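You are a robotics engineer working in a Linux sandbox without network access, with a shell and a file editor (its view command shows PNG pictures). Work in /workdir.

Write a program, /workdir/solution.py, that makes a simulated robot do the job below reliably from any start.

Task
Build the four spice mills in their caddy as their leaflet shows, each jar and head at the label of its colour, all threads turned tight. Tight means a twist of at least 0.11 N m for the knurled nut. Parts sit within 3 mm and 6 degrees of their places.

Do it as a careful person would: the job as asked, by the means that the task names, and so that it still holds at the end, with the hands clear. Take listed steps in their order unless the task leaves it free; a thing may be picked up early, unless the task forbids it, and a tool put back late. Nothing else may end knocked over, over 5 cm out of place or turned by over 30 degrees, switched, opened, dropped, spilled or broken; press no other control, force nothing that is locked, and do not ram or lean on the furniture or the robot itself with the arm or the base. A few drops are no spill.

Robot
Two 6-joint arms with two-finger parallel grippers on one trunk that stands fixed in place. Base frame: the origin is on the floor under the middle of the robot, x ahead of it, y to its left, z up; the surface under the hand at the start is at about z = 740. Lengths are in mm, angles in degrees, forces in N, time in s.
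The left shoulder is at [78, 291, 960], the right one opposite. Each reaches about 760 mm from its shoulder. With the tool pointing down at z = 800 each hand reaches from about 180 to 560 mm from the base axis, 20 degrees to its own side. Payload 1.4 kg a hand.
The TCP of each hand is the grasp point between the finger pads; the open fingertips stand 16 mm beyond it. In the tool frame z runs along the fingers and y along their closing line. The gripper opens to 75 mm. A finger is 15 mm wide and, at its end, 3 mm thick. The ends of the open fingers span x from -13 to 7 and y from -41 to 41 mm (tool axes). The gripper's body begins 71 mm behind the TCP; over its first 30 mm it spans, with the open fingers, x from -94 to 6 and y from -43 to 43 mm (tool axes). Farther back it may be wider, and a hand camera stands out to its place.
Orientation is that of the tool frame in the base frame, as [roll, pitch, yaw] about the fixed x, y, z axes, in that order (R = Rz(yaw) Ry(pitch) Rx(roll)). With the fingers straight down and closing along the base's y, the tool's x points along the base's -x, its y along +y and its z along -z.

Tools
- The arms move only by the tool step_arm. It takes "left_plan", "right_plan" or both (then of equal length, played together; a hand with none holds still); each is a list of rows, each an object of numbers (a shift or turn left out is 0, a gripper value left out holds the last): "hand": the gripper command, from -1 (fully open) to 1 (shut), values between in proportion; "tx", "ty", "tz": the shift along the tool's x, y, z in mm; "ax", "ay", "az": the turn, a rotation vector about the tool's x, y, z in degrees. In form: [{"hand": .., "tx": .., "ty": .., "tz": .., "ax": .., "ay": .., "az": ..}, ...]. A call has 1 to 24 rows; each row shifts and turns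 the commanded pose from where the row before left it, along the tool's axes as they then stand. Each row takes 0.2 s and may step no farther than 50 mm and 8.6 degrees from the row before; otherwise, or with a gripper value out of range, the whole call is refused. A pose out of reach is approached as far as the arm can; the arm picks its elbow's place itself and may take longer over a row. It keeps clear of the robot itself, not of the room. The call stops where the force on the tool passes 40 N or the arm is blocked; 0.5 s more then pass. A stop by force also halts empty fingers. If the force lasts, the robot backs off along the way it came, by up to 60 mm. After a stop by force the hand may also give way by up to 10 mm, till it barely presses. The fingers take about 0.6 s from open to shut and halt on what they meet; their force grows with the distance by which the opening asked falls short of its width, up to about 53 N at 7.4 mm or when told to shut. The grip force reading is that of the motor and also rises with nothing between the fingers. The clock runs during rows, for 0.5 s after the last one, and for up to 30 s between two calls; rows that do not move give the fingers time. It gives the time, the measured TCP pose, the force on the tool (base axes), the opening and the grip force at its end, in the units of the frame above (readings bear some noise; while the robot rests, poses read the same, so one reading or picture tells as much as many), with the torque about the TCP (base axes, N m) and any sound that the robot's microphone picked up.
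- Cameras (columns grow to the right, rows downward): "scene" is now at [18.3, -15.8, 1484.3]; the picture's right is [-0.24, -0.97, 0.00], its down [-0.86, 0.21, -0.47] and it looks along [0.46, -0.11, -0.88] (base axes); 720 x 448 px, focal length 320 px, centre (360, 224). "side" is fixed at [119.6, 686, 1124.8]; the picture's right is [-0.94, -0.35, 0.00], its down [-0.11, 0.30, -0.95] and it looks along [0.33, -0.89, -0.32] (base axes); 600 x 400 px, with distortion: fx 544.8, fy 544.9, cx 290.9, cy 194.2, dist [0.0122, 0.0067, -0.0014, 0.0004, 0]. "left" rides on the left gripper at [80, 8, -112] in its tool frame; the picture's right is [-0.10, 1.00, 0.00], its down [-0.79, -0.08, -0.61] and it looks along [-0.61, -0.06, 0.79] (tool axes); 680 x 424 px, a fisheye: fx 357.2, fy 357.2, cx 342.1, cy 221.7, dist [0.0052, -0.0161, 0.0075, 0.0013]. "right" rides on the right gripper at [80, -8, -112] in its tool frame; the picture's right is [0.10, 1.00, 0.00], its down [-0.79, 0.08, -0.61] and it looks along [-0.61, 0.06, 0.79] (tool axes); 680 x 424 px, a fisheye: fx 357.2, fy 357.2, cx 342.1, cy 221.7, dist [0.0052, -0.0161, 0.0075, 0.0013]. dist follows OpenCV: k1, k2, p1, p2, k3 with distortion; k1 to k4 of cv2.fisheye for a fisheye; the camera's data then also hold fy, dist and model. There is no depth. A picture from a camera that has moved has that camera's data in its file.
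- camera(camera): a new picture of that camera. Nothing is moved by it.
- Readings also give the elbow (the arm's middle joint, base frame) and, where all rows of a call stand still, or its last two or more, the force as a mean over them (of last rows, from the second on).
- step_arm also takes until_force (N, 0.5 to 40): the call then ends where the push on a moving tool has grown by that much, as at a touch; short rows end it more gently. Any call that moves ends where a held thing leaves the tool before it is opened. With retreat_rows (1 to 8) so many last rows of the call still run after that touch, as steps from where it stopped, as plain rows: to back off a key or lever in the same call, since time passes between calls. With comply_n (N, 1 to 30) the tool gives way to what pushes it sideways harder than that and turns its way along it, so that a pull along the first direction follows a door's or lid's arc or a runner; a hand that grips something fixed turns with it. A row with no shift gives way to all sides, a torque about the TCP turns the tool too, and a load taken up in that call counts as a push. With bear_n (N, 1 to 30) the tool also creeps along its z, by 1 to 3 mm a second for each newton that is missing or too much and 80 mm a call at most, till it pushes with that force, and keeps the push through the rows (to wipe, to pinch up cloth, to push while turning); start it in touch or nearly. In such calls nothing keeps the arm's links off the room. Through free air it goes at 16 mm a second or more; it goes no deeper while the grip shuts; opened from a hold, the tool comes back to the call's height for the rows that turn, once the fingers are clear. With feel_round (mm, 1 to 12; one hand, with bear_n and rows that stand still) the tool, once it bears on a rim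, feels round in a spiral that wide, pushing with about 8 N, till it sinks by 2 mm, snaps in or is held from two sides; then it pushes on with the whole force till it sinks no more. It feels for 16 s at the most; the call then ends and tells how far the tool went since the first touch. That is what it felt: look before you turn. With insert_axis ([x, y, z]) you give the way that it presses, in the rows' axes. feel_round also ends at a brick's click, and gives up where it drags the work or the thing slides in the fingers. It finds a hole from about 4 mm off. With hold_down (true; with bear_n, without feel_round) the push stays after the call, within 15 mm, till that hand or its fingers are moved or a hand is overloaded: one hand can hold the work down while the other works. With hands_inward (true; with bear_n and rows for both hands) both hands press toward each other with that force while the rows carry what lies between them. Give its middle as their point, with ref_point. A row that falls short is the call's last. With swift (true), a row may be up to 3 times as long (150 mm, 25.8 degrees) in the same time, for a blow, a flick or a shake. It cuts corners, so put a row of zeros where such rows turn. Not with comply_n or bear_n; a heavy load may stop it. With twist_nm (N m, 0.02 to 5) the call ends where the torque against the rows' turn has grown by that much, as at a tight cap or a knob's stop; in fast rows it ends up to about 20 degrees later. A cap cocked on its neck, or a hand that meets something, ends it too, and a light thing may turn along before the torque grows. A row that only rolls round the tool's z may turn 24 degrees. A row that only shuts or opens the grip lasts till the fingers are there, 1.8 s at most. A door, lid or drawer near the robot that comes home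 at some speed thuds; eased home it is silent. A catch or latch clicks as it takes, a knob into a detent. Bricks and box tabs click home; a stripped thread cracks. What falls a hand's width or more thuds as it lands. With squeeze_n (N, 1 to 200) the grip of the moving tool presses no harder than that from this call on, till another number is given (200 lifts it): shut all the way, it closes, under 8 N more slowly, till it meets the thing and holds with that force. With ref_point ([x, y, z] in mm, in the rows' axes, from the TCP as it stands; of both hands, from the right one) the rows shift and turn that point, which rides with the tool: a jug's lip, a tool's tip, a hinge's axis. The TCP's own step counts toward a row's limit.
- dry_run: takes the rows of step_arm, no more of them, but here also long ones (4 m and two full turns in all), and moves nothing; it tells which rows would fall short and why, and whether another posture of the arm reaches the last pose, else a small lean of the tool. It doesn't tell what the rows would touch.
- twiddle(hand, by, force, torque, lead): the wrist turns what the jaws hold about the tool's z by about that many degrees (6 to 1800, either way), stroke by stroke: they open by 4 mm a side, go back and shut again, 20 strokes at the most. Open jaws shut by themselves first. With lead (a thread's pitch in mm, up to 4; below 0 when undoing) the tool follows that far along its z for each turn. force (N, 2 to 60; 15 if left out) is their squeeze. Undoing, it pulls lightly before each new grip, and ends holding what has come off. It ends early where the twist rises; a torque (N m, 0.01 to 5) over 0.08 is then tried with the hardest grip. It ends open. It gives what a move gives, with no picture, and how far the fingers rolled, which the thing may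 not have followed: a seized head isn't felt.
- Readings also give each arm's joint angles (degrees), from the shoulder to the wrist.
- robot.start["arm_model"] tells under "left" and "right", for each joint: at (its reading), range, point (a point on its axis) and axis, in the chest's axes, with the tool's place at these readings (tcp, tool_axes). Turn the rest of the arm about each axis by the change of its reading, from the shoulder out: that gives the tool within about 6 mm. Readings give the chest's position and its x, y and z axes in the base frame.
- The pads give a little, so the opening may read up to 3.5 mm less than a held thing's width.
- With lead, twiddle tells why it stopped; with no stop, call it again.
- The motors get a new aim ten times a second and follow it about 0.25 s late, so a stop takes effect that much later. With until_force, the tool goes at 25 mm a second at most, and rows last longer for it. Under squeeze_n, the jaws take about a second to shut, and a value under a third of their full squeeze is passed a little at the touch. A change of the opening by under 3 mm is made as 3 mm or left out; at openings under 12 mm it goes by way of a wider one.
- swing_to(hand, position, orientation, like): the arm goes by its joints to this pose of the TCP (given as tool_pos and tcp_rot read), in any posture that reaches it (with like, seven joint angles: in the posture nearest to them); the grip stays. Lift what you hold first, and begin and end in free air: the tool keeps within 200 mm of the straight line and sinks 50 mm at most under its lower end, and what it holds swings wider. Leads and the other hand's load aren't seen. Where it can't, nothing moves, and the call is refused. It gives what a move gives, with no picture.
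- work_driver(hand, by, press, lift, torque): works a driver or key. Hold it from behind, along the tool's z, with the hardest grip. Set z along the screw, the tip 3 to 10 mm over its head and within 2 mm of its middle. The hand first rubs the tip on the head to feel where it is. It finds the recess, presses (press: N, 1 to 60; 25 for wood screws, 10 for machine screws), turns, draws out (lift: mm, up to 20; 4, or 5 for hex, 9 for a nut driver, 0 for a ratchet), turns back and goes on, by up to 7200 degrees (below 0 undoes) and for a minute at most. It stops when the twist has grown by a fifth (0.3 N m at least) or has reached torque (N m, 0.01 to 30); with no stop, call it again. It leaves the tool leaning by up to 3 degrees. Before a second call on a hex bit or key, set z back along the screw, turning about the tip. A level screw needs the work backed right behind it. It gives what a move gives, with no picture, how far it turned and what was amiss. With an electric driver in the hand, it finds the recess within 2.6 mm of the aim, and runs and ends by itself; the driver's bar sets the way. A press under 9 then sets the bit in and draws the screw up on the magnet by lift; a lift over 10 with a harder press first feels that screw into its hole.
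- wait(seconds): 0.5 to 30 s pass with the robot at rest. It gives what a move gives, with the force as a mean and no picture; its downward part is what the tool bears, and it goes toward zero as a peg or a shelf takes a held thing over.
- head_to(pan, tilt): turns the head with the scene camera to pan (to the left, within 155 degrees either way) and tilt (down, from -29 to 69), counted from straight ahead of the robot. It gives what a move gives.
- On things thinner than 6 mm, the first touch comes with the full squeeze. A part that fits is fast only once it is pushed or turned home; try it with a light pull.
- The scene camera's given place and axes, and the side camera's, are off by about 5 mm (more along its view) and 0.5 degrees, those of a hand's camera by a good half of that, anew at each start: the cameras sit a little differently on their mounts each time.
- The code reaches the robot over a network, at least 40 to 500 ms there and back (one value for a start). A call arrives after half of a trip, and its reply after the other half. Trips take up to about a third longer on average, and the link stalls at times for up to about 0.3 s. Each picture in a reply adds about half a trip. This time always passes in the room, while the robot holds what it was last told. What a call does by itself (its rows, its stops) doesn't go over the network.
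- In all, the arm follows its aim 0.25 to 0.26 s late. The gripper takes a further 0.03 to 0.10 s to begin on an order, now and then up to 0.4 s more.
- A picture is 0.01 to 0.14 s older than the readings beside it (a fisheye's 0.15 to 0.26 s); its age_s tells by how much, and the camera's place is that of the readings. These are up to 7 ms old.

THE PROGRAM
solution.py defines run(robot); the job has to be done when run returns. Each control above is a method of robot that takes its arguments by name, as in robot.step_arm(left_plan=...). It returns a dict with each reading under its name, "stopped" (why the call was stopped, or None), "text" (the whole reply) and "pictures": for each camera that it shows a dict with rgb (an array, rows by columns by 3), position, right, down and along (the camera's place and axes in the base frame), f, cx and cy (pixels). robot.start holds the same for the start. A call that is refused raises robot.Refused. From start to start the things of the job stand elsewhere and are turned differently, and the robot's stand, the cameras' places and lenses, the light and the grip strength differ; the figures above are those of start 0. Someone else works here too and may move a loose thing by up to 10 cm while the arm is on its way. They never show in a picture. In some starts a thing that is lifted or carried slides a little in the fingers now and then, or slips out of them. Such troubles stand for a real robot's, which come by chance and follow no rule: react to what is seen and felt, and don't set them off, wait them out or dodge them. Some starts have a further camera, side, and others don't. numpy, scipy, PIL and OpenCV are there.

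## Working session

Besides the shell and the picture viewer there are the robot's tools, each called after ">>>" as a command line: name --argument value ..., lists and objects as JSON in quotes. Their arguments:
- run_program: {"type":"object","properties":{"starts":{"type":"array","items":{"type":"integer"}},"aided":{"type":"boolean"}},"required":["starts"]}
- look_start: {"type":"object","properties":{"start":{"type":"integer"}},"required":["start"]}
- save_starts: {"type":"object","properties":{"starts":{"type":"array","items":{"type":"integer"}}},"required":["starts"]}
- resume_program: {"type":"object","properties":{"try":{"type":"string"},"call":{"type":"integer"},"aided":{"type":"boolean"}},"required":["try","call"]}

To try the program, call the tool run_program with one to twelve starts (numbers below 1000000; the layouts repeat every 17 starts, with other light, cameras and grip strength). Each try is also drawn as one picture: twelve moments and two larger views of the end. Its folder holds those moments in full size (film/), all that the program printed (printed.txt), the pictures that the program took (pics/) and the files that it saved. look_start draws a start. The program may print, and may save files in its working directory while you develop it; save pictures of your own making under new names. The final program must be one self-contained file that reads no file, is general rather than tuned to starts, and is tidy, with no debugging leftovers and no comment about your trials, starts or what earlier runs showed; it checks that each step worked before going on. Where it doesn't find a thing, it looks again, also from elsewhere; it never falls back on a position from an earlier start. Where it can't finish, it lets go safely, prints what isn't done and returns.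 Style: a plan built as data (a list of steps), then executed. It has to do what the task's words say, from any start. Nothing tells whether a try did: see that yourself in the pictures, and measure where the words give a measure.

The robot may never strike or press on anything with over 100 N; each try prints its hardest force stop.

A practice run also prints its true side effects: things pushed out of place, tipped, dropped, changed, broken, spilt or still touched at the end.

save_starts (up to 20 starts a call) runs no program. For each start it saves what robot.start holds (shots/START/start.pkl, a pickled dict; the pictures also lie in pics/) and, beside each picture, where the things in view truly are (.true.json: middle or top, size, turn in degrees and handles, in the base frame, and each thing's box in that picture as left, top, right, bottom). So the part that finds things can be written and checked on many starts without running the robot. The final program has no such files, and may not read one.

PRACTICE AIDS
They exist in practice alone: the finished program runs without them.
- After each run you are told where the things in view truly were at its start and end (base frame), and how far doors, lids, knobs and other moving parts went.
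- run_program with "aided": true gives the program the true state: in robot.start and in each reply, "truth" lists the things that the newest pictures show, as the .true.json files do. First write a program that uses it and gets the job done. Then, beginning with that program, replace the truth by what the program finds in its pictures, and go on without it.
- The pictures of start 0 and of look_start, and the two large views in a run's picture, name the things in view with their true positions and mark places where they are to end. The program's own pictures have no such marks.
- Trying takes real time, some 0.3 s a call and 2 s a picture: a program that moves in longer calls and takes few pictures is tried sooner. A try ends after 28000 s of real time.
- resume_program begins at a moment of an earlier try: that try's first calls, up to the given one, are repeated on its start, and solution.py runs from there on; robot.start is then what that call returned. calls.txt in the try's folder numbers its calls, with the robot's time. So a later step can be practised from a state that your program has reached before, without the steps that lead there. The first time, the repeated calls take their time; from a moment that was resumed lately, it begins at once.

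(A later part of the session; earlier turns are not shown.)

```bash
cd /workdir; cat src/10_*.py src/20_*.py
```

```text
import contextlib
import copy
import itertools
from collections import namedtuple

import cv2
import numpy as np
from scipy import ndimage, sparse
from scipy.optimize import linear_sum_assignment
from scipy.spatial.transform import Rotation

DEG = np.pi / 180
UP = np.array([0.0, 0.0, 1.0])


# ---------------------------------------------------------------- geometry

def turn(vector):
    """Rotation matrices of rotation vectors (radians)."""
    vector = np.array(vector, float)
    return Rotation.from_rotvec(vector.reshape(-1, 3)).as_matrix().reshape(vector.shape + (3,))


def turn_of(matrix):
    return Rotation.from_matrix(matrix).as_rotvec()


def wrap(angle, period=2 * np.pi):
    return (angle + period / 2) % period - period / 2


def unit(v):
    return v / (np.linalg.norm(v, axis=-1, keepdims=True) + 1e-12)


def about_z(angle):
    return turn(np.multiply.outer(angle, UP))


def lattice(*axes):
    return np.stack(np.meshgrid(*axes, indexing="ij"), -1).reshape(-1, len(axes))


def span(half, step):
    return np.arange(-int(half / step), int(half / step) + 1) * step


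def attitude(yaw, lean=0.0):
    """Tool axes for fingers that point down, lean toward the heading `yaw` and close level."""
    yaw, lean = np.broadcast_arrays(yaw, lean)
    angles = np.stack([yaw, np.pi - lean], -1)
    return Rotation.from_euler("ZY", angles).as_matrix()


class Chain:
    """Kinematics of one arm, from the robot's own arm model."""

    SQUARE = np.radians([0, 0, 90, 90, 90, 0])

    def __init__(self, start, side):
        model = start["arm_model"][side]
        self.joints = [i for i, axis in enumerate(model["axis"]) if any(axis)]
        self.limits = np.radians(np.array(model["range"])[self.joints])
        self.zero = np.radians(np.array(model["at"])[self.joints])
        chest = np.array(start["chest position"], float)
        self.points = np.array(model["point"])[self.joints] + chest
        self.axes = unit(np.array(model["axis"])[self.joints])
        self.tcp = np.array(model["tcp"]) + chest
        self.tilt, self.shift = np.eye(3), np.zeros(3)
        self.tool = Rotation.from_matrix(np.array(model["tool_axes"]).T).as_matrix()
        tcp, tool, points, axes = self.frames(self.SQUARE)
        self.tcp, self.tool, self.points, self.axes = tcp, tool.round(), points, axes.round()
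        self.zero = self.SQUARE
        self.points[:, 1] = self.tcp[1] = points[0, 1]
        self.signs = self.axes.sum(1)
        wrist = np.array([points[5, 0], points[0, 1], points[4, 2]])
        self.wrist = self.tool.T @ (wrist - self.tcp)
        self.drop = points[3, 2] - wrist[2]

    def frames(self, q):
        """TCP, tool axes, joint points and joint axes at joint angles q."""
        steps = turn(self.axes * (q - self.zero)[:, None])
        rot, shift, points, axes = self.tilt, self.shift, [], []
        for point, axis, step in zip(self.points, self.axes, steps):
            points.append(rot @ point + shift)
            axes.append(rot @ axis)
            shift = shift + rot @ (point - step @ point)
            rot = rot @ step
        return rot @ self.tcp + shift, rot @ self.tool, np.array(points), np.array(axes)

    def pose(self, q):
        return self.frames(q)[:2]

    def jacobian(self, q):
        tcp, _, points, axes = self.frames(q)
        return np.vstack([np.cross(axes, tcp - points).T, axes.T])

    def solve(self, tcp, rot):
        """Joint angles for one pose or many; not a number where out of reach."""
        base, shoulder, elbow, pitch = self.points[:4]
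        tcp, rot = (tcp - self.shift) @ self.tilt, self.tilt.T @ rot
        wrist = tcp + rot @ self.wrist - base
        heading = np.arctan2(wrist[..., 1], wrist[..., 0])
        local = turn(-heading[..., None] * UP) @ rot @ self.tool.T
        bend = np.arctan2(local[..., 0, 2], local[..., 2, 2])
        sway = -np.arcsin(np.clip(local[..., 1, 2], -1, 1))
        roll = np.arctan2(local[..., 1, 0], local[..., 1, 1])
        out = np.hypot(wrist[..., 0], wrist[..., 1]) + self.drop * np.sin(bend) - (shoulder - base)[0]
        up = wrist[..., 2] + self.drop * np.cos(bend) - (shoulder - base)[2]
        upper, fore = np.linalg.norm(elbow - shoulder), np.linalg.norm(pitch - elbow)
        kink = np.arctan2((pitch - elbow)[0], (pitch - elbow)[2])
        with np.errstate(invalid="ignore"):
            fold = np.arccos((out ** 2 + up ** 2 - upper ** 2 - fore ** 2) / (2 * upper * fore))
        lift = np.arctan2(out, up) - np.arctan2(fore * np.sin(fold), upper + fore * np.cos(fold))
        angles = [heading, lift, fold - kink, wrap(bend - lift - fold + kink), sway, roll]
        return self.SQUARE + np.stack(angles, -1) * self.signs

    def shoulder(self):
        return self.tilt @ self.points[1] + self.shift

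    def knuckle(self, tcp, rot):
        """The middle of the motor that juts out of the wrist, ahead of the arm and square to the tool."""
        wrist = tcp + rot @ self.wrist
        return wrist + 56 * unit(np.cross(rot[..., 2], np.cross(UP, wrist - self.points[0])))

    def weight(self, q, load=0.0):
        """Torque (N m) that gravity puts on each joint, with `load` kg in the hand."""
        tcp, rot, points, axes = self.frames(q)
        wrist = tcp + rot @ self.wrist
        lumps = [((points[1] + points[2]) / 2, 1.4, 2), ((points[2] + points[3]) / 2, 1.0, 3),
                 ((points[3] + wrist) / 2, 0.45, 4), (wrist + 20 * rot[:, 2], 0.4, 5),
                 (wrist + rot @ [15, 0, 75], 0.7, 6), (tcp, load, 6)]
        lever = np.cross(axes, UP)
        torque = np.zeros(6)
        for place, mass, carried_by in lumps:
            torque[:carried_by] += 9.81e-3 * mass * ((place - points) * lever).sum(1)[:carried_by]
        return torque


# ---------------------------------------------------------------- cameras

def hand_pieces(width):
    """Corners (tool frame) of the convex pieces of the gripper that its camera sees."""
    finger = np.array([(4.5, 0, 16.5), (4.5, 3, 16.5), (-9, 0, 16.5), (-9, 3, 16.5), (-36, 0, -23), (4.5, 11, -12)])
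    root = np.array([(4.5, 0, -12), (4.5, 11, -12), (-36, 0, -23), (4.5, 25, -50), (4.5, 28, -66), (4.5, 0, -66), (-75, 0, -56)])
    body = np.array([(x, y, z) for x in (-90, 5) for y in (-62, 62) for z in (-63, -110)], float)
    return [(piece + [0, width / 2, 0]) * [1, side, 1] for piece in (finger, root) for side in (1, -1)] + [body]


class View:
    """A picture with its lens and the camera's place."""

    def __init__(self, picture, place=None, axes=None):
        self.rgb = picture["rgb"]
        self.focal = np.array([picture["f"], picture.get("fy", picture["f"])])
        self.centre = np.array([picture["cx"], picture["cy"]])
        self.fisheye = picture["dist"] if picture.get("model") == "fisheye" else None
        given = np.array([picture["right"], picture["down"], picture["along"]]).T
        self.place = np.array(picture["position"]) if place is None else place
        self.axes = Rotation.from_matrix(given).as_matrix() if axes is None else axes

    def bent(self, angle):
        k, square = self.fisheye, angle * angle
        return 1 + square * (k[0] + square * (k[1] + square * (k[2] + square * k[3])))

    def pixels(self, local):
        """Pixels of points given in the camera's axes."""
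        if self.fisheye is None:
            return local[..., :2] / np.maximum(local[..., 2:], 1e-6) * self.focal + self.centre
        radius = np.hypot(local[..., 0], local[..., 1]) + 1e-9
        angle = np.arctan2(radius, local[..., 2])
        return local[..., :2] * (angle * self.bent(angle) / radius)[..., None] * self.focal + self.centre

    def project(self, points):
        return self.pixels((np.asarray(points) - self.place) @ self.axes)

    def bearings(self, pixels):
        """Unit rays, in the camera's axes, through pixels."""
        flat = (np.asarray(pixels, float) - self.centre) / self.focal
        radius = np.linalg.norm(flat, axis=-1, keepdims=True) + 1e-12
        angle = np.arctan(radius) if self.fisheye is None else radius
        for _ in range(0 if self.fisheye is None else 5):
            angle = radius / self.bent(angle)
        return np.concatenate([flat * np.sin(angle) / radius, np.cos(angle)], -1)

    def edges(self):
        if not hasattr(self, "field"):
            self.field = edge_field(self.rgb)
        return self.field

    def softened(self):
        """The same view with broader edges, for a rough search."""
        view = copy.copy(self)
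        view.field = edge_field(self.rgb, 2.5, 8.0, 0.015)
        return view

    def clear(self):
        """Mask of the picture's part that the hand does not cover."""
        if not hasattr(self, "mask"):
            self.mask = np.zeros(self.rgb.shape[:2], np.uint8)
            self.mask[3:-3, 3:-3] = 255
            for piece in hand_pieces(self.width):
                corners = piece[:, None] + np.linspace(0, 1, 6)[:, None, None, None] * (piece - piece[:, None])
                pixels = self.project(self.tcp + corners.reshape(-1, 3) @ self.tool.T)
                cv2.fillPoly(self.mask, [cv2.convexHull(pixels.round().astype(np.int32))], 0)
            self.mask = cv2.erode(self.mask, np.ones((7, 7), np.uint8))
        return self.mask

    def shows(self, pixels):
        return sample(self.clear(), pixels.reshape(-1, 1, 2) if pixels.ndim < 3 else pixels).reshape(pixels.shape[:-1]) > 127


# ---------------------------------------------------------------- arms

STRAIGHT = 13.8 * DEG


class Trouble(Exception):
    """A step went otherwise than planned."""


class Arm:
    """One arm, steered by where its hand truly is: offsets, sag, play and friction are allowed for."""

    # A moving joint trails its command by STICK; for each N m of weight it trails by RUB more and sinks by DROOP,
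    # and for each N m of load it sinks by GIVE.
    STICK = np.radians([0.43, 0.6, 0.65, 1.07, 0.94, 0.82])
    RUB = np.radians([0.0, 0.115, 0.08, 0.3, 0.0, 0.4])
    DROOP = np.radians([0.0, 0.03, 0.04, 0.0, 0.0, 0.0])
    GIVE = np.radians([0.72, 0.72, 0.72, 5.7, 5.7, 5.7])
    # A link bends away from its motor by SAG (for each N m) and has PLAY.
    SAG = np.radians([0.0, 0.04, 0.07, 0.35, 0.52, 0.35])
    PLAY = np.radians([0.18, 0.1, 0.06, 0.08, 0.16, 0.1])
    PLAY_WIDTH = np.radians([0.1, 0.4, 0.4, 0.5, 0.4, 0.3])

    def __init__(self, robot, side):
        self.robot, self.side = robot, side
        self.motors = Chain(robot.start, side)
        self.chain = Chain(robot.start, side)
        self.offsets = np.zeros(6)
        self.friction, self.mass = np.ones(6), 0.0
        self.read(robot.start)
        self.command = self.q.copy()
        self.aim = self.reading
        outward = 1 if side == "left" else -1
        self.aside = np.array([260.0, 470 * outward, 1010]), attitude(0.3 * outward, 15 * DEG)
        self.mate = Thing("arm", (60, -300 * outward, 860), about_z(-40 * DEG * outward))
        camera = View(robot.start["pictures"][side])
        tcp, rot = self.reading
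        self.mount = rot.T @ (camera.place - tcp), rot.T @ camera.axes

    def read(self, reply):
        self.reply = reply
        rot = Rotation.from_euler("xyz", reply[self.side + "_tcp_rot"], degrees=True).as_matrix()
        self.reading = np.array(reply[self.side + "_tool_pos"], float), rot
        self.q = self.motors.solve(*self.reading)
        self.width = reply[self.side + "_grip_width"]

    def yielding(self, q, lag):
        """How far the links stand from the motors' readings, apart from the fixed offsets."""
        return self.SAG * self.chain.weight(q, self.mass) - self.PLAY * np.tanh(lag / self.PLAY_WIDTH)

    def links(self):
        return self.q + self.offsets + self.yielding(self.q, self.command - self.q)

    def pose(self):
        return self.chain.pose(self.links())

    def look(self):
        tcp, rot = self.pose()
        picture = self.robot.camera(camera=self.side)["pictures"][self.side]
        view = View(picture, tcp + rot @ self.mount[0], rot @ self.mount[1])
        view.side, view.width, view.joints = self.side, self.width, self.links() - self.offsets
        view.tcp, view.tool = tcp, rot
        view.raw = self.q, self.command - self.q  #DEV
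        return view

    def send(self, commands, hand=None, **options):
        """Play joint commands as rows of the tool, rounded as the robot rounds them."""
        rows, last, moving = [], self.command, np.any(np.array(commands) != self.command)
        for command in commands:
            (here, now), (there, then) = self.motors.pose(last), self.motors.pose(command)
            parts = int(max(np.linalg.norm(there - here) / 42, np.linalg.norm(turn_of(now.T @ then)) / DEG / 7.5)) + 1
            for share in np.arange(1, parts + 1) / parts:
                tcp, rot = self.motors.pose(last + (command - last) * share)
                place, axes = self.aim
                shift, swing = (axes.T @ (tcp - place)).round(1), (turn_of(axes.T @ rot) / DEG).round(2)
                rows.append(dict(zip(("tx", "ty", "tz", "ax", "ay", "az"), [*shift.tolist(), *swing.tolist()])))
                self.aim = place + axes @ shift, axes @ turn(swing * DEG)
            last = command
        if hand is not None:
            rows[0]["hand"] = float(hand)
        self.command = last
        for first in range(0, len(rows), 24):
            try:
                self.read(self.robot.step_arm(**{self.side + "_plan": rows[first:first + 24]}, **options))
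                stopped, short = self.reply["stopped"], "out of reach" in self.reply["text"]
            except self.robot.Refused as refusal:
                stopped, short = f"refused: {refusal}", False
            if stopped or short:
                note('STOP', self.reply['text'])  #DEV
                self.hold_still()
            if stopped or (short and moving):
                raise Trouble(f"the {self.side} arm was stopped: {stopped or 'a pose is out of reach'}")

    def anchor(self):
        """Tell the robot the commanded pose outright, for a stop of either arm makes it forget the sum of the rows."""
        angles = Rotation.from_matrix(self.aim[1]).as_euler("xyz", degrees=True)
        with contextlib.suppress(self.robot.Refused):
            self.read(self.robot.swing_to(hand=self.side, position=self.aim[0].tolist(), orientation=angles.tolist(),
                                          like=self.reply[self.side + "_joint angles"]))

    def hold_still(self):
        """Make the pose that the motors read the commanded one."""
        self.command, self.aim = self.q.copy(), self.reading
        self.anchor()

    def band(self, q):
        """The middle and the half width of the band within which a joint's command leaves it at rest."""
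        own, whole = self.chain.weight(q), self.chain.weight(q, self.mass)
        return -self.DROOP * own - self.GIVE * (whole - own), self.friction * (self.STICK + self.RUB * np.abs(whole))

    def follow(self, path, hand=None, free=True, urge=0.0):
        """Draw the links along a path of true joint angles; in free air, learn how far each joint trails.

        A joint that is stuck beyond its band keeps the share `urge` of that surplus.
        """
        commands, start, lag, way = [], self.links(), self.command - self.q, np.zeros(6)
        last, stuck = start, lag - self.band(start)[0]
        for goal in path:
            moving = np.abs(goal - last) > 0.03 * DEG
            way, last = np.where(moving, np.sign(goal - last), way), np.where(moving, goal, last)
            middle, half = self.band(last)
            lag = np.where(way, middle + way * (half + urge * np.maximum(way * stuck - half, 0)), lag)
            commands.append(last - self.offsets - self.yielding(last, lag) + lag)
        before = self.q, self.command  #DEV
        self.send(commands, hand)
        DEV.setdefault('trace', []).append((self.side, DEV['calls'], *before, self.q, self.command, np.array(commands), way, lag, free, self.width))  #DEV
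        if free:
            ratio = np.clip(way * (self.command - self.q - middle) / half, 0.5, 1.6)
            self.friction = np.clip(self.friction * np.where(way * (last - start) > DEG, ratio ** 0.12, 1), 0.6, 1.6)

    def sweep(self, *goals, hand=None):
        """Go through true joint angles, all joints together, and ease into the last."""
        path = [self.links()]
        for goal in goals:
            count = int(np.abs(goal - path[-1]).max() / DEG / 5) + 1
            path += list(np.linspace(path[-1], goal, count + 1)[1:])
        before, end = path[-2:]
        self.follow(path[1:-1] + [end + (before - end) * share for share in (0.4, 0.12, 0, 0)], hand, free=False)

    def ranges(self):
        """The least and the greatest true joint angles that can be commanded with the elbow well bent."""
        low, high = self.chain.limits.T + self.offsets + np.array([[3], [-3]]) * DEG
        low[2] = STRAIGHT + self.offsets[2] + 12 * DEG
        return low, high

    def reaches(self, q, margin=3.0):
        low, high = self.ranges()
        return ((q > low + margin * DEG) & (q < high - margin * DEG)).all(-1)

    def serves(self, tcp, rot):
        """Which poses the arm reaches with some degrees and millimetres to spare."""
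        farther = tcp + 8 * unit(tcp - self.chain.shoulder())
        return self.reaches(self.chain.solve(tcp, rot)) & self.reaches(self.chain.solve(farther, rot), 1.5)

    def joints_for(self, tcp, rot):
        q = self.chain.solve(tcp, rot)
        if not self.reaches(q, 0.0).all():
            raise Trouble(f"a pose lies out of the {self.side} arm's reach")
        return q

    def glide(self, tcp, rot, pace=8.0, free=True):
        """Go straight to a true pose, `pace` mm a row, and ease into it."""
        here, now = self.pose()
        swing = turn_of(rot @ now.T)
        count = int(max(np.linalg.norm(tcp - here), np.linalg.norm(swing) * 150) / pace) + 1
        shares = np.r_[np.arange(1, count), count - 0.3, count, count][:, None] / count
        self.follow(self.joints_for(here + shares * (tcp - here), turn(shares * swing) @ now), free=free)

    def miss(self, place, rot, point):
        """How far a point of the tool is from a place (mm), and the tool from some axes (degrees)."""
        here, now = self.pose()
        return np.r_[place - here - now @ point, turn_of(rot @ now.T) / DEG]

    def steer(self, place, rot, point, free=True, pace=1.2):
        """One short move of a point of the tool to a place, by only those joints that are worth their jitter."""
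        q, scale = self.links(), 1 / np.array([0.5, 0.5, 1.0, 1.2, 1.2, 2.0])
        error = self.miss(place, rot, point)
        slopes = self.chain.jacobian(q)
        slopes[:3] += np.cross(slopes[3:].T, self.pose()[1] @ point).T
        slopes[3:] /= DEG
        slopes, wanted, choices = slopes * scale[:, None], error * scale, []
        for used in lattice(*[(0, 1)] * 6)[1:]:
            step = np.linalg.lstsq(slopes * used, wanted, rcond=None)[0]
            jitter = used * np.where(step * (self.command - self.q - self.band(q)[0]) > 0, 0.08, 0.17) * DEG
            choices.append((((wanted - slopes @ step) ** 2).sum() + ((slopes * jitter) ** 2).sum(), step))
        step = min(choices, key=lambda choice: choice[0])[1]
        count = int(np.linalg.norm(error[:3]) / pace) + 2
        self.follow(q + step * np.minimum(np.arange(1, count + 2) / count, 1)[:, None], free=False, urge=0.5 * free)

    def settle(self, place, rot, point, within=(0.7, 0.7, 1.2, 1.5, 1.5, 2.5), tries=4):
        for _ in range(tries):
            if (np.abs(self.miss(place, rot, point)) < within).all():
                break
            self.steer(place, rot, point)

    def open(self, width):
        self.send([self.command] * 2, hand=np.clip(1 - width / 37.5, -1, 1))

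    def shut(self, force):
        self.send([self.command] * 2, hand=1, squeeze_n=force)
```

```bash
cd /workdir; cat src/40_*.py src/45_*.py
```

```text
# ---------------------------------------------------------------- outlines

def circle(radius, height, count=48):
    angle = (np.arange(count) + 0.5) * 2 * np.pi / count
    outward = np.stack([np.cos(angle), np.sin(angle), 0 * angle], -1)
    return radius * outward + height * UP, outward


def rim(radius, height, wall=0, cap=0, count=48, slopes=(0,)):
    """A level circle. It shows with its upper (1) or lower (-1) cap, and with its outer walls (1); or only its far half (-1)."""
    points, outward = circle(radius, height, count)

    def edge(eye):
        sight = unit(eye - points)
        walled = wall * (sight * outward).sum(1) + np.outer(slopes, sight[:, 2]).max(0) > 0.12
        capped = cap * sight[:, 2] > 0.1
        seen = walled & capped if wall < 0 else walled | capped
        return points[seen], np.cross(UP, outward)[seen]
    return edge


def flanks(foot, top, count=8):
    """The two side contours of a cone from foot to top, each given as radius and height."""
    share = (np.arange(count)[:, None] + 0.5) / count
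    radius, height = ((1 - share) * foot + share * top).T
    slope = (top[0] - foot[0]) / (top[1] - foot[1])

    def edge(eye):
        cosine = (foot[0] + slope * (eye[2] - foot[1])) / (np.hypot(eye[0], eye[1]) + 1e-9)
        if abs(cosine) > 0.9:
            return np.zeros((2, 0, 3))
        angle = np.arctan2(eye[1], eye[0]) + np.repeat([1, -1], count) * np.arccos(cosine)
        outward = np.stack([np.cos(angle), np.sin(angle), 0 * angle], -1)
        return np.tile(radius, 2)[:, None] * outward + np.tile(height, 2)[:, None] * UP, unit(slope * outward + UP)
    return edge


def line(start, end, normal=UP, count=8):
    """A straight edge of a face; it shows where the face does."""
    start, end = np.array(start, float), np.array(end, float)
    points = start + (np.arange(count)[:, None] + 0.5) / count * (end - start)

    def edge(eye):
        seen = unit(eye - points) @ normal > 0.15
        return points[seen], np.tile(unit(end - start), (seen.sum(), 1))
    return edge


def shifted(edge, shift):
    def moved(eye):
        points, tangents = edge(eye - shift)
        return points + shift, tangents
    return moved


def outline(edges, eye):
    points, tangents = zip(*(edge(eye) for edge in edges))
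    return np.concatenate(points), np.concatenate(tangents)


def edge_field(rgb, blur=0.8, reach=2.5, floor=0.035):
    """Strength and doubled direction of the edges at each pixel, freed of their contrast."""
    image = cv2.GaussianBlur(np.sqrt(rgb.astype(np.float32) + 4), (0, 0), blur)
    across, down = (cv2.Scharr(image, -1, *order, scale=1 / 32) for order in ((1, 0), (0, 1)))
    level = cv2.GaussianBlur((across ** 2 + down ** 2).sum(2), (0, 0), reach) + 3 * floor ** 2
    return np.dstack([(across ** 2 - down ** 2).sum(2), 2 * (across * down).sum(2)]) / level[..., None]


def sample(image, pixels):
    pixels = pixels.astype(np.float32)
    return cv2.remap(image, pixels[..., 0], pixels[..., 1], cv2.INTER_LINEAR)


class Match:
    """How well a thing's outline lies on the edges of some views, for poses near a given one."""

    def __init__(self, edges, views, place, axes=np.eye(3), hidden=None):
        self.terms, self.count = [], 0
        for view in views:
            points, tangents = outline(edges, (view.place - place) @ axes)
            if not len(points):
                continue
            world = place + points @ axes.T
            pixels = view.project(world)
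            along = view.project(world + 0.1 * tangents @ axes.T) - pixels
            seen = view.shows(pixels) & (np.linalg.norm(along, axis=1) > 0.01)
            if hidden is not None:
                seen &= ~hidden(view, world)
            if seen.sum() > min(0.25 * len(points), 30):
                x, y = unit(along[seen]).T
                self.terms.append((view, points[seen], np.stack([y * y - x * x, -2 * x * y], -1)))
                self.count += seen.sum()

    def each(self, places, axes):
        """Support of each point in each view, for a list of poses."""
        for view, points, direction in self.terms:
            world = places[:, None] + points @ np.swapaxes(axes, -1, -2)
            yield np.maximum((sample(view.edges(), view.project(world)) * direction).sum(-1), -0.3)

    def __call__(self, places, axes):
        return sum((support.sum(1) for support in self.each(places, axes)), np.zeros(len(places))) / max(self.count, 1)


# ---------------------------------------------------------------- the things of the job

TABLE = 740.0
AREA = (200, 800, -620, 380)
FLOOR, RIM = 12.0, 29.0
POCKETS = 78.0 * np.array([1.5, 0.5, -0.5, -1.5])
LABELS = -40.0
QUARTERS = about_z(np.arange(4) * np.pi / 2)
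COLOURS = {"blue": (40, 80, 160), "red": (165, 45, 45), "black": (50, 50, 50), "green": (50, 125, 65)}


def rectangle(x, y, half_x, half_y, height):
    corners = [(x + a * half_x, y + b * half_y, height) for a, b in ((1, 1), (-1, 1), (-1, -1), (1, -1))]
    return [line(corners[k - 1], corners[k], count=5) for k in range(4)]


def pocket_wall(y, axes):
    """The top edges of a pocket's wall, each where it stands out against what lies behind."""
    return [line(axes @ (x, -24, RIM) + (0, y, 0), axes @ (x, 24, RIM) + (0, y, 0), axes @ unit(np.array([side, 0, 0.3])), 6)
            for x, side in ((24.7, 1), (29.5, -1))]


def jar_face(axes):
    edges = [((x, -18, z), (x, 18, z)) for x, z in ((22.5, 1.5), (21.3, 6.8), (22.6, 34.6), (22.6, 52.1))]
    edges += [((22.6, y, 35), (22.6, y, 52)) for y in (-18, 18)] + [((21, y, 8), (21, y, 64)) for y in (-21, 21)]
    return [line(axes @ start, axes @ end, axes[:, 0], 6) for start, end in edges]


COLLAR = [rim(18.8, 91.3, 1, 1), rim(16.3, 91.3, 0, 1), rim(18.8, 79, 1),
          flanks((18.8, 79), (18.8, 91), 4), flanks((2.7, 96), (2.7, 118))]
GLASS = [edge for axes in QUARTERS for edge in jar_face(axes)]
OUTLINES = {
    "jar": COLLAR + GLASS,
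    "ring": [rim(15.3, 17, 1, 1), rim(11.6, 17, 0, 1), rim(15.3, 0.7, 1, -1), flanks((15.3, 1), (15.3, 17), 5)],
    "cone": [rim(7.45, 26, 1, 1, 24), rim(3.3, 26, 0, 1, 16), rim(10.1, 0, 1, -1, 32), rim(3.3, 0, 0, -1, 16),
             flanks((10.1, 0), (8.4, 15), 5), flanks((7.45, 16), (7.45, 26), 4)],
    "head": [rim(21.8, 30, 1, 0, 40), rim(22.6, 28.9, 1, 0, 40), rim(22.55, 29.5, -1, 1, 64), rim(3, 30, 0, 1, 16),
             rim(22.55, 0, 1, -1, 64), rim(19.4, 0, 0, -1, 48), flanks((22.6, 0), (22.6, 28))],
    "nut": [rim(7.9, 13.6, 1, 1, 32, [1]), rim(11, 10.25, 1, 0, 32, [0, 1]), rim(10.7, 0, 1, -1, 32), rim(3, 0, 0, -1, 16),
            flanks((10.7, 0), (11, 10.25), 3), flanks((11, 10.25), (7.9, 13.6), 2)],
    "caddy": [edge for y in POCKETS for axes in QUARTERS for edge in pocket_wall(y, axes)]
    + [edge for y in POCKETS for edge in rectangle(LABELS, y, 7.8, 30.8, FLOOR)],
}
HOLES = [shifted(rim(1.6, 30, 0, 1, 8), 16.9 * outward) for outward in about_z(np.arange(12) * 30 * DEG)[:, 0]]
# Solids: middle and half of the length, half width, rounding, bottom, top.
SOLIDS = {
    "jar": [(0, 21, 21, 1.5, 0, 77), (0, 0, 0, 18.8, 77, 91.3), (0, 0, 0, 2.7, 91, 119.5)],
    "ring": [(0, 0, 0, 15.2, 0, 17)],
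    "cone": [(0, 0, 0, 9.8, 0, 5), (0, 0, 0, 8.3, 5, 15), (0, 0, 0, 7.3, 15, 26)],
    "head": [(0, 0, 0, 22.6, 0, 30)],
    "nut": [(0, 0, 0, 11, 0, 10.5), (0, 0, 0, 8.5, 10, 14)],
    "caddy": [(0, 29.5, 146.5, 0, 0, RIM), (-8, 43, 156, 0, 0, FLOOR)],
    "leaflet": [(77, 80, 215, 0, -100, 310)],
    "bench": [(0, 150, 500, 0, -300, 0)],
    "wall": [(150, 150, 700, 0, -100, 900)],
    "arm": [(130, 130, 0, 70, 0, 450)],
}
# The height and the radii of the circles on a standing part's top.
TOPS = {"jar": (91.3, [18.8, 16.3]), "head": (30, [22.5]), "ring": (17, [15.2, 11.2]), "cone": (26, [7.3, 3.2]),
        "nut": (12.5, [7.6, 11])}
# The parts that may come to rest upside down.
FLAT_TOPPED = ("head", "nut")


class Thing:
    """A thing of a kind, with the place of its foot's middle, its axes and the things that it stands on."""

    colour, supports, seen, rest = None, (), 0, None

    def __init__(self, kind, place, axes=np.eye(3), score=0.0):
        self.kind, self.place, self.axes, self.score = kind, np.array(place, float), axes, score

    def __str__(self):
        return f"{self.colour} {self.kind}" if self.colour else self.kind

    @property
    def fallen(self):
        return self.axes[2, 2] < 0.7

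    @property
    def lying(self):
        return abs(self.axes[2, 2]) < 0.7

    @property
    def length(self):
        return SOLIDS[self.kind][-1][5]

    @property
    def yaw(self):
        x, y, _ = self.axes[:, 2 if self.lying else 0]
        return np.arctan2(y, x)

    def distance(self, points):
        local = (points - self.place).reshape(-1, 3).astype(np.float32)
        x, y, z = self.axes.T.astype(np.float32) @ local.T
        nearest = np.inf
        for middle, half_x, half_y, rounding, bottom, top in SOLIDS[self.kind]:
            a, b = np.abs(x - middle) - half_x, np.abs(y) - half_y
            aside = np.sqrt(np.maximum(a, 0) ** 2 + np.maximum(b, 0) ** 2) + np.minimum(np.maximum(a, b), 0) - rounding
            nearest = np.minimum(nearest, np.maximum(aside, np.maximum(bottom - z, z - top)))
        return nearest.reshape(np.shape(points)[:-1])

    def hull(self):
        """Points on its surface."""
        outward = circle(1, 0, 12)[1]
        return np.concatenate([outward * (rounding + 1.3 * half) + height * UP
                               for _, half, _, rounding, bottom, top in SOLIDS[self.kind] for height in (bottom, top)])

    def balls(self):
        return np.pad(self.place + self.hull() @ self.axes.T, ((0, 0), (0, 1)))


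def score_of(thing):
    return thing.score


def stood(kind, place, heading=0.0):
    """A thing that stands on the table under a place."""
    return Thing(kind, np.r_[place[:2], TABLE], about_z(heading))


def laid(kind, middle, heading, slope=0.0):
    """A thing that lies on the table at a place, with its top toward a heading and propped up by a slope."""
    _, half, _, rounding, _, length = SOLIDS[kind][0]
    slope -= 6 * DEG * (kind == "cone")
    axes = about_z(heading) @ turn([0, np.pi / 2 - slope, 0])
    foot = middle - axes[:, 2] * TOPS[kind][0] / 2
    foot[2] = TABLE + (half + rounding) * np.cos(slope) + length * max(-np.sin(slope), 0)
    return Thing(kind, foot, axes)


def upturned(thing):
    """A thing the other way up."""
    return Thing(thing.kind, thing.place + thing.length * thing.axes[:, 2], thing.axes * [-1, 1, -1])


def aslant(thing, rot):
    """A thing turned out of a pose at rest, into which it falls back when it is let go."""
    tipped = Thing(thing.kind, thing.place, rot @ thing.axes)
    tipped.place[2] += thing.balls()[:, 2].min() - tipped.balls()[:, 2].min()
    tipped.rest = thing
    return tipped


def covered_by(things):
    """A test of which points these things hide from a view."""
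    def hidden(view, points):
        sight = view.place - points
        steps = np.minimum(np.geomspace(1.5, 220, 26)[:, None], np.linalg.norm(sight, axis=-1))
        probes = points + steps[..., None] * unit(sight)
        return np.any([(thing.distance(probes) < -1.0).any(0) for thing in things] + [np.zeros(len(points), bool)], 0)
    return hidden


def nearby(views, place, reach=430):
    return [view for view in views if np.linalg.norm(view.place - place) < reach]


def refine(thing, views, sideways=3.0, upward=0.0, edges=None, hidden=None):
    """Move and turn a standing thing to where its outline fits several views best."""
    edges = edges or OUTLINES[thing.kind]
    turning = {"jar": 3.0, "caddy": 1.0}.get(thing.kind, 0.0) * DEG * (edges is not COLLAR)
    for reach, rise, step in ((sideways, upward, 1.0), (0.75, min(upward, 0.75), 0.25)):
        match = Match(edges, views, thing.place, thing.axes, hidden)
        places = thing.place + lattice(span(reach, step), span(reach, step), span(rise, step))
        thing.place = places[match(places, thing.axes).argmax()]
        axes = about_z(span(1, 0.1) * turning) @ thing.axes
        scores = match(np.tile(thing.place, (len(axes), 1)), axes)
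        thing.axes, thing.score = axes[scores.argmax()], scores.max()
    thing.seen = len(match.terms)
    return thing


def climb(merit, mean, spread, floor):
    """The change of a pose, near a first guess, that has the greatest merit; by ever closer random trials."""
    chance, spread = np.random.default_rng(0), np.diag(spread ** 2)
    for _ in range(14):
        changes = mean + chance.standard_normal((240, 6)) @ np.linalg.cholesky(spread + np.diag(floor ** 2)).T
        best = changes[np.argsort(-merit(changes))[:30]]
        mean, spread = best.mean(0), 0.3 * spread + 0.7 * (best - mean).T @ (best - mean) / len(best)
    return mean


def fit(thing, view, doubts, reach=4.0, hidden=None, frame=np.eye(3)):
    """The thing at that pose, near its present one, which fits a close view best.

    `doubts` tell how well its place (mm) and its turn (degrees) along the axes of `frame` are known.
    """
    edges = OUTLINES[thing.kind]
    doubts = np.array(doubts) * [1, 1, 1, DEG, DEG, DEG] + 1e-9
    middle, own = SOLIDS[thing.kind][0][5] / 2 * UP, thing.axes
    sight = (view.place - thing.place - own @ middle) @ frame
    sight, pixel = unit(sight), np.linalg.norm(sight) / view.focal[0]
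    firmness = sight / doubts[:3] ** 2

    def poses(changes):
        axes = turn(changes[:, 3:] @ frame.T) @ own
        return thing.place + changes[:, :3] @ frame.T + (own - axes) @ middle, axes

    def merit(match, changes):
        return 8 * match(*poses(changes)) - 2 * np.log1p((changes / doubts) ** 2 / 4).sum(1)

    def match_at(change):
        place, axes = poses(change[None])
        return Match(edges, [view], place[0], axes[0], hidden)

    def shifts(aside, along=0.0):
        steps = lattice(span(aside, 1.2 * pixel), span(aside, 1.2 * pixel), span(along, 5 * pixel))
        across = steps[:, :2] @ np.linalg.svd(sight[None])[2][1:]
        return np.pad(across + np.outer(steps[:, 2] - across @ firmness / (sight @ firmness), sight), ((0, 0), (0, 3)))

    changes = shifts(reach, min(2.5 / np.sqrt(sight @ firmness), 8))
    mean = changes[merit(match_at(np.zeros(6)), changes).argmax()]
    if thing.kind == "head" and not thing.fallen:
        edges, changes, trials = edges + HOLES, mean + shifts(1.2), []
        for own in thing.axes @ about_z(np.arange(0, 30, 1.5) * DEG):
            merits = merit(match_at(mean), changes)
            trials.append((merits.max(), own, changes[merits.argmax()]))
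        _, own, mean = max(trials, key=lambda trial: trial[0])
    match = match_at(mean)
    mean = climb(lambda changes: merit(match, changes), mean, np.minimum(doubts, [0.8] * 3 + [4 * DEG] * 3), 0.01 * doubts)
    place, axes = poses(mean[None])
    found = Thing(thing.kind, place[0], axes[0], match(place, axes)[0])
    found.seen = len(match.terms)
    return found


def pinched(kind, places, axes):
    """For which places of a thing, in the tool's frame, the fingers' inner faces reach it."""
    section = lattice(span(SOLIDS[kind][0][1], 7), [0], np.linspace(0, TOPS[kind][0], 12)) @ axes.T
    x, _, z = np.moveaxis(places[:, None] + section, -1, 0)
    return ((z < 15) & (x < 4) & (x > 0.7 * z - 19)).any(1)


def fit_slid(held, view):
    """A held thing that may have slid or swung between the fingers, at the pose that fits the hand's view best."""
    def doubt(slides):
        return 0.004 * np.linalg.norm(slides, axis=-1) + 0.04 * np.maximum(slides[..., 2], 0)

    trials, shifts, blocks = [], lattice(span(5, 0.7), [0], span(5, 0.7)), span(np.clip(0.7 * held.length, 10, 30), 10)
    for swing, x, z in lattice(span(32, 4) * DEG, blocks, blocks[blocks > -15]):
        rot, slides = turn(swing * view.tool[:, 1]), (shifts + [x, 0, z]) @ view.tool.T
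        places, axes = view.tcp + slides + rot @ (held.place - view.tcp), rot @ held.axes
        possible = pinched(held.kind, (places - view.tcp) @ view.tool, view.tool.T @ axes)
        if possible.any():
            scores = Match(OUTLINES[held.kind], [view], places.mean(0), axes)(places, axes) - doubt(slides) - ~possible
            trials.append(Thing(held.kind, places[scores.argmax()], axes, scores.max()))
    return fit(max(trials, key=score_of, default=held), view, (1.0, 0.4, 1.0, 0.4, 2, 0), 1.0, frame=view.tool)


def jar_axes(jar, views):
    turns = about_z(np.arange(-45, 45, 2.0) * DEG)
    return turns[np.argmax([Match(GLASS, views, jar.place, axes)(jar.place[None], axes)[0] for axes in turns])]


def level_cells(area, cell, height):
    return np.dstack(np.meshgrid(np.arange(*area[:2], cell), np.arange(*area[2:], cell), [height], indexing="ij"))


def level_field(views, height, area, cell):
    """The edges of all views, laid on one level and averaged."""
    cells, total, count = level_cells(area, cell, height), 0, 0
    for view in views:
        pixels = view.project(cells)
        near = np.linalg.norm(cells - view.place, axis=-1) < 450
        seen = cv2.erode((view.shows(pixels) & near).astype(np.uint8), np.ones((5, 5)))
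        total, count = total + edge_field(sample(view.rgb, pixels), 0.8, 3.0, 0.05) * seen[..., None], count + seen
    return cells, total / (count[..., None] + 2.0).astype(np.float32)


def correlate(field, points, tangents, cell):
    """Support, at each cell, of level edges about that cell."""
    half = int(np.abs(points[:, :2]).max() / cell) + 4
    kernel = np.zeros((2 * half + 1, 2 * half + 1, 2), np.float32)
    y, x = tangents[:, :2].T
    np.add.at(kernel, tuple((points[:, :2] / cell + half).round().astype(int).T), np.stack([y * y - x * x, -2 * x * y], -1))
    kernel = cv2.GaussianBlur(kernel, (0, 0), 0.7) / len(points)
    return sum(cv2.filter2D(field[..., k], -1, kernel[..., k], borderType=cv2.BORDER_CONSTANT) for k in (0, 1))


def candidates(kind, views, area, known, screens=(), count=10, upward=0.0, cell=1.25):
    """The likeliest standing things of a kind, the best first; known things and other screens may hide them."""
    height, radii = TOPS[kind]
    cells, field = level_field(views, TABLE + height, area, cell)
    support = correlate(field, *outline([rim(radius, 0, 0, 1, 120) for radius in radii], 1000 * UP), cell)
    peaks = np.argwhere(support == ndimage.maximum_filter(support, 15))
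    found = []
    for row, column in peaks[np.argsort(-support[tuple(peaks.T)])]:
        thing = Thing(kind, cells[row, column] - height * UP)
        if len(found) == count or any(other.distance(thing.place + 5 * UP) < 0.6 * max(radii) for other in [*known, *found]):
            continue
        near = nearby(views, thing.place)
        hidden = covered_by([other for other in [*known, *screens] if 0 < other.distance(thing.place + 5 * UP) < 220])
        if kind == "jar":
            thing.axes = jar_axes(refine(thing, near, 3, upward, COLLAR), near)
        found.append(refine(thing, near, 3, upward, hidden=hidden))
    return sorted(found, key=score_of, reverse=True)


def find_lying(kind, views, place, known):
    """The thing of a kind, lying on its side near a place, that fits some views best."""
    def best_near(thing, views, spread):
        match = Match(edges, views, thing.place, thing.axes, covered_by([*known, thing]))
        middle = TOPS[kind][0] / 2 * UP

        def poses(changes):
            changes = changes * (1 if kind == "jar" else [1, 1, 0, 1, 0, 0])
            axes = thing.axes @ turn(changes[:, 3:])
            return thing.place + changes[:, :3] + (thing.axes - axes) @ middle, axes
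        place, axes = poses(climb(lambda changes: match(*poses(changes)), np.zeros(6), spread, 0.02 * spread)[None])
        found = Thing(kind, place[0], axes[0], match(place, axes)[0])
        found.seen = len(match.terms)
        return found

    edges, known = OUTLINES[kind] + GLASS * (kind == "jar"), [thing for thing in known if thing.distance(place) < 200]
    soft, trials = [view.softened() for view in views], []
    shifts = lattice(span(0.4 * TOPS[kind][0] + 6, 2.5), span(0.4 * TOPS[kind][0] + 6, 2.5), [0])
    for heading, slope in lattice(np.arange(0, 360, 10), [-10, 0, 10, 20] if kind == "jar" else [0]) * DEG:
        thing = laid(kind, place, heading, slope)
        scores = Match(edges, soft, thing.place, thing.axes, covered_by([*known, thing]))(thing.place + shifts, thing.axes)
        trials.append(Thing(kind, thing.place + shifts[scores.argmax()], thing.axes, scores.max()))
    spread = np.array([2, 2, 2, 4 * DEG, 4 * DEG, 6 * DEG])
    trials = sorted(trials, key=score_of)[-8:]
    DEV['trials'] = trials  #DEV
    trials = [best_near(best_near(thing, soft, spread), views, 0.4 * spread) for thing in trials]
    DEV['fine'] = trials  #DEV
    return max(trials, key=score_of)


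def find_caddy(views, upward=8.0, cell=1.5):
    found = []
    for height in span(upward, 4):
        cells, field = level_field(views, TABLE + height + RIM, AREA, cell)
        points, tangents = outline(OUTLINES["caddy"], 1000 * UP)
        rims = points[:, 2] > 20
        for axes in about_z(span(45, 1.5) * DEG):
            support = correlate(field, points[rims] @ axes.T, tangents[rims] @ axes.T, cell)
            found.append(Thing("caddy", cells.reshape(-1, 3)[support.argmax()] - RIM * UP, axes, support.max()))
    caddy = max(found, key=score_of)
    return refine(caddy, nearby(views, caddy.place), 7, 4 if upward else 0)


def colour_at(points, views, hidden):
    """The usual colour at some points, over the views that show them."""
    colours = [np.zeros((0, 3))]
    for view in views:
        pixels = view.project(points)
        colours.append(sample(view.rgb, pixels[None])[0][view.shows(pixels) & ~hidden(view, points)])
    return np.median(np.concatenate(colours), 0)


def name_colours(seen):
    """Share out the four colours' names among four colours seen."""
    def hue(rgb):
        logs = np.log(np.array(rgb, float) + 8)
        return logs - logs.mean(-1, keepdims=True)
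    unlike = np.linalg.norm(hue(seen)[:, None] - 0.7 * hue(list(COLOURS.values())), axis=-1)
    return [list(COLOURS)[k] for k in linear_sum_assignment(unlike ** 2)[1]]
```

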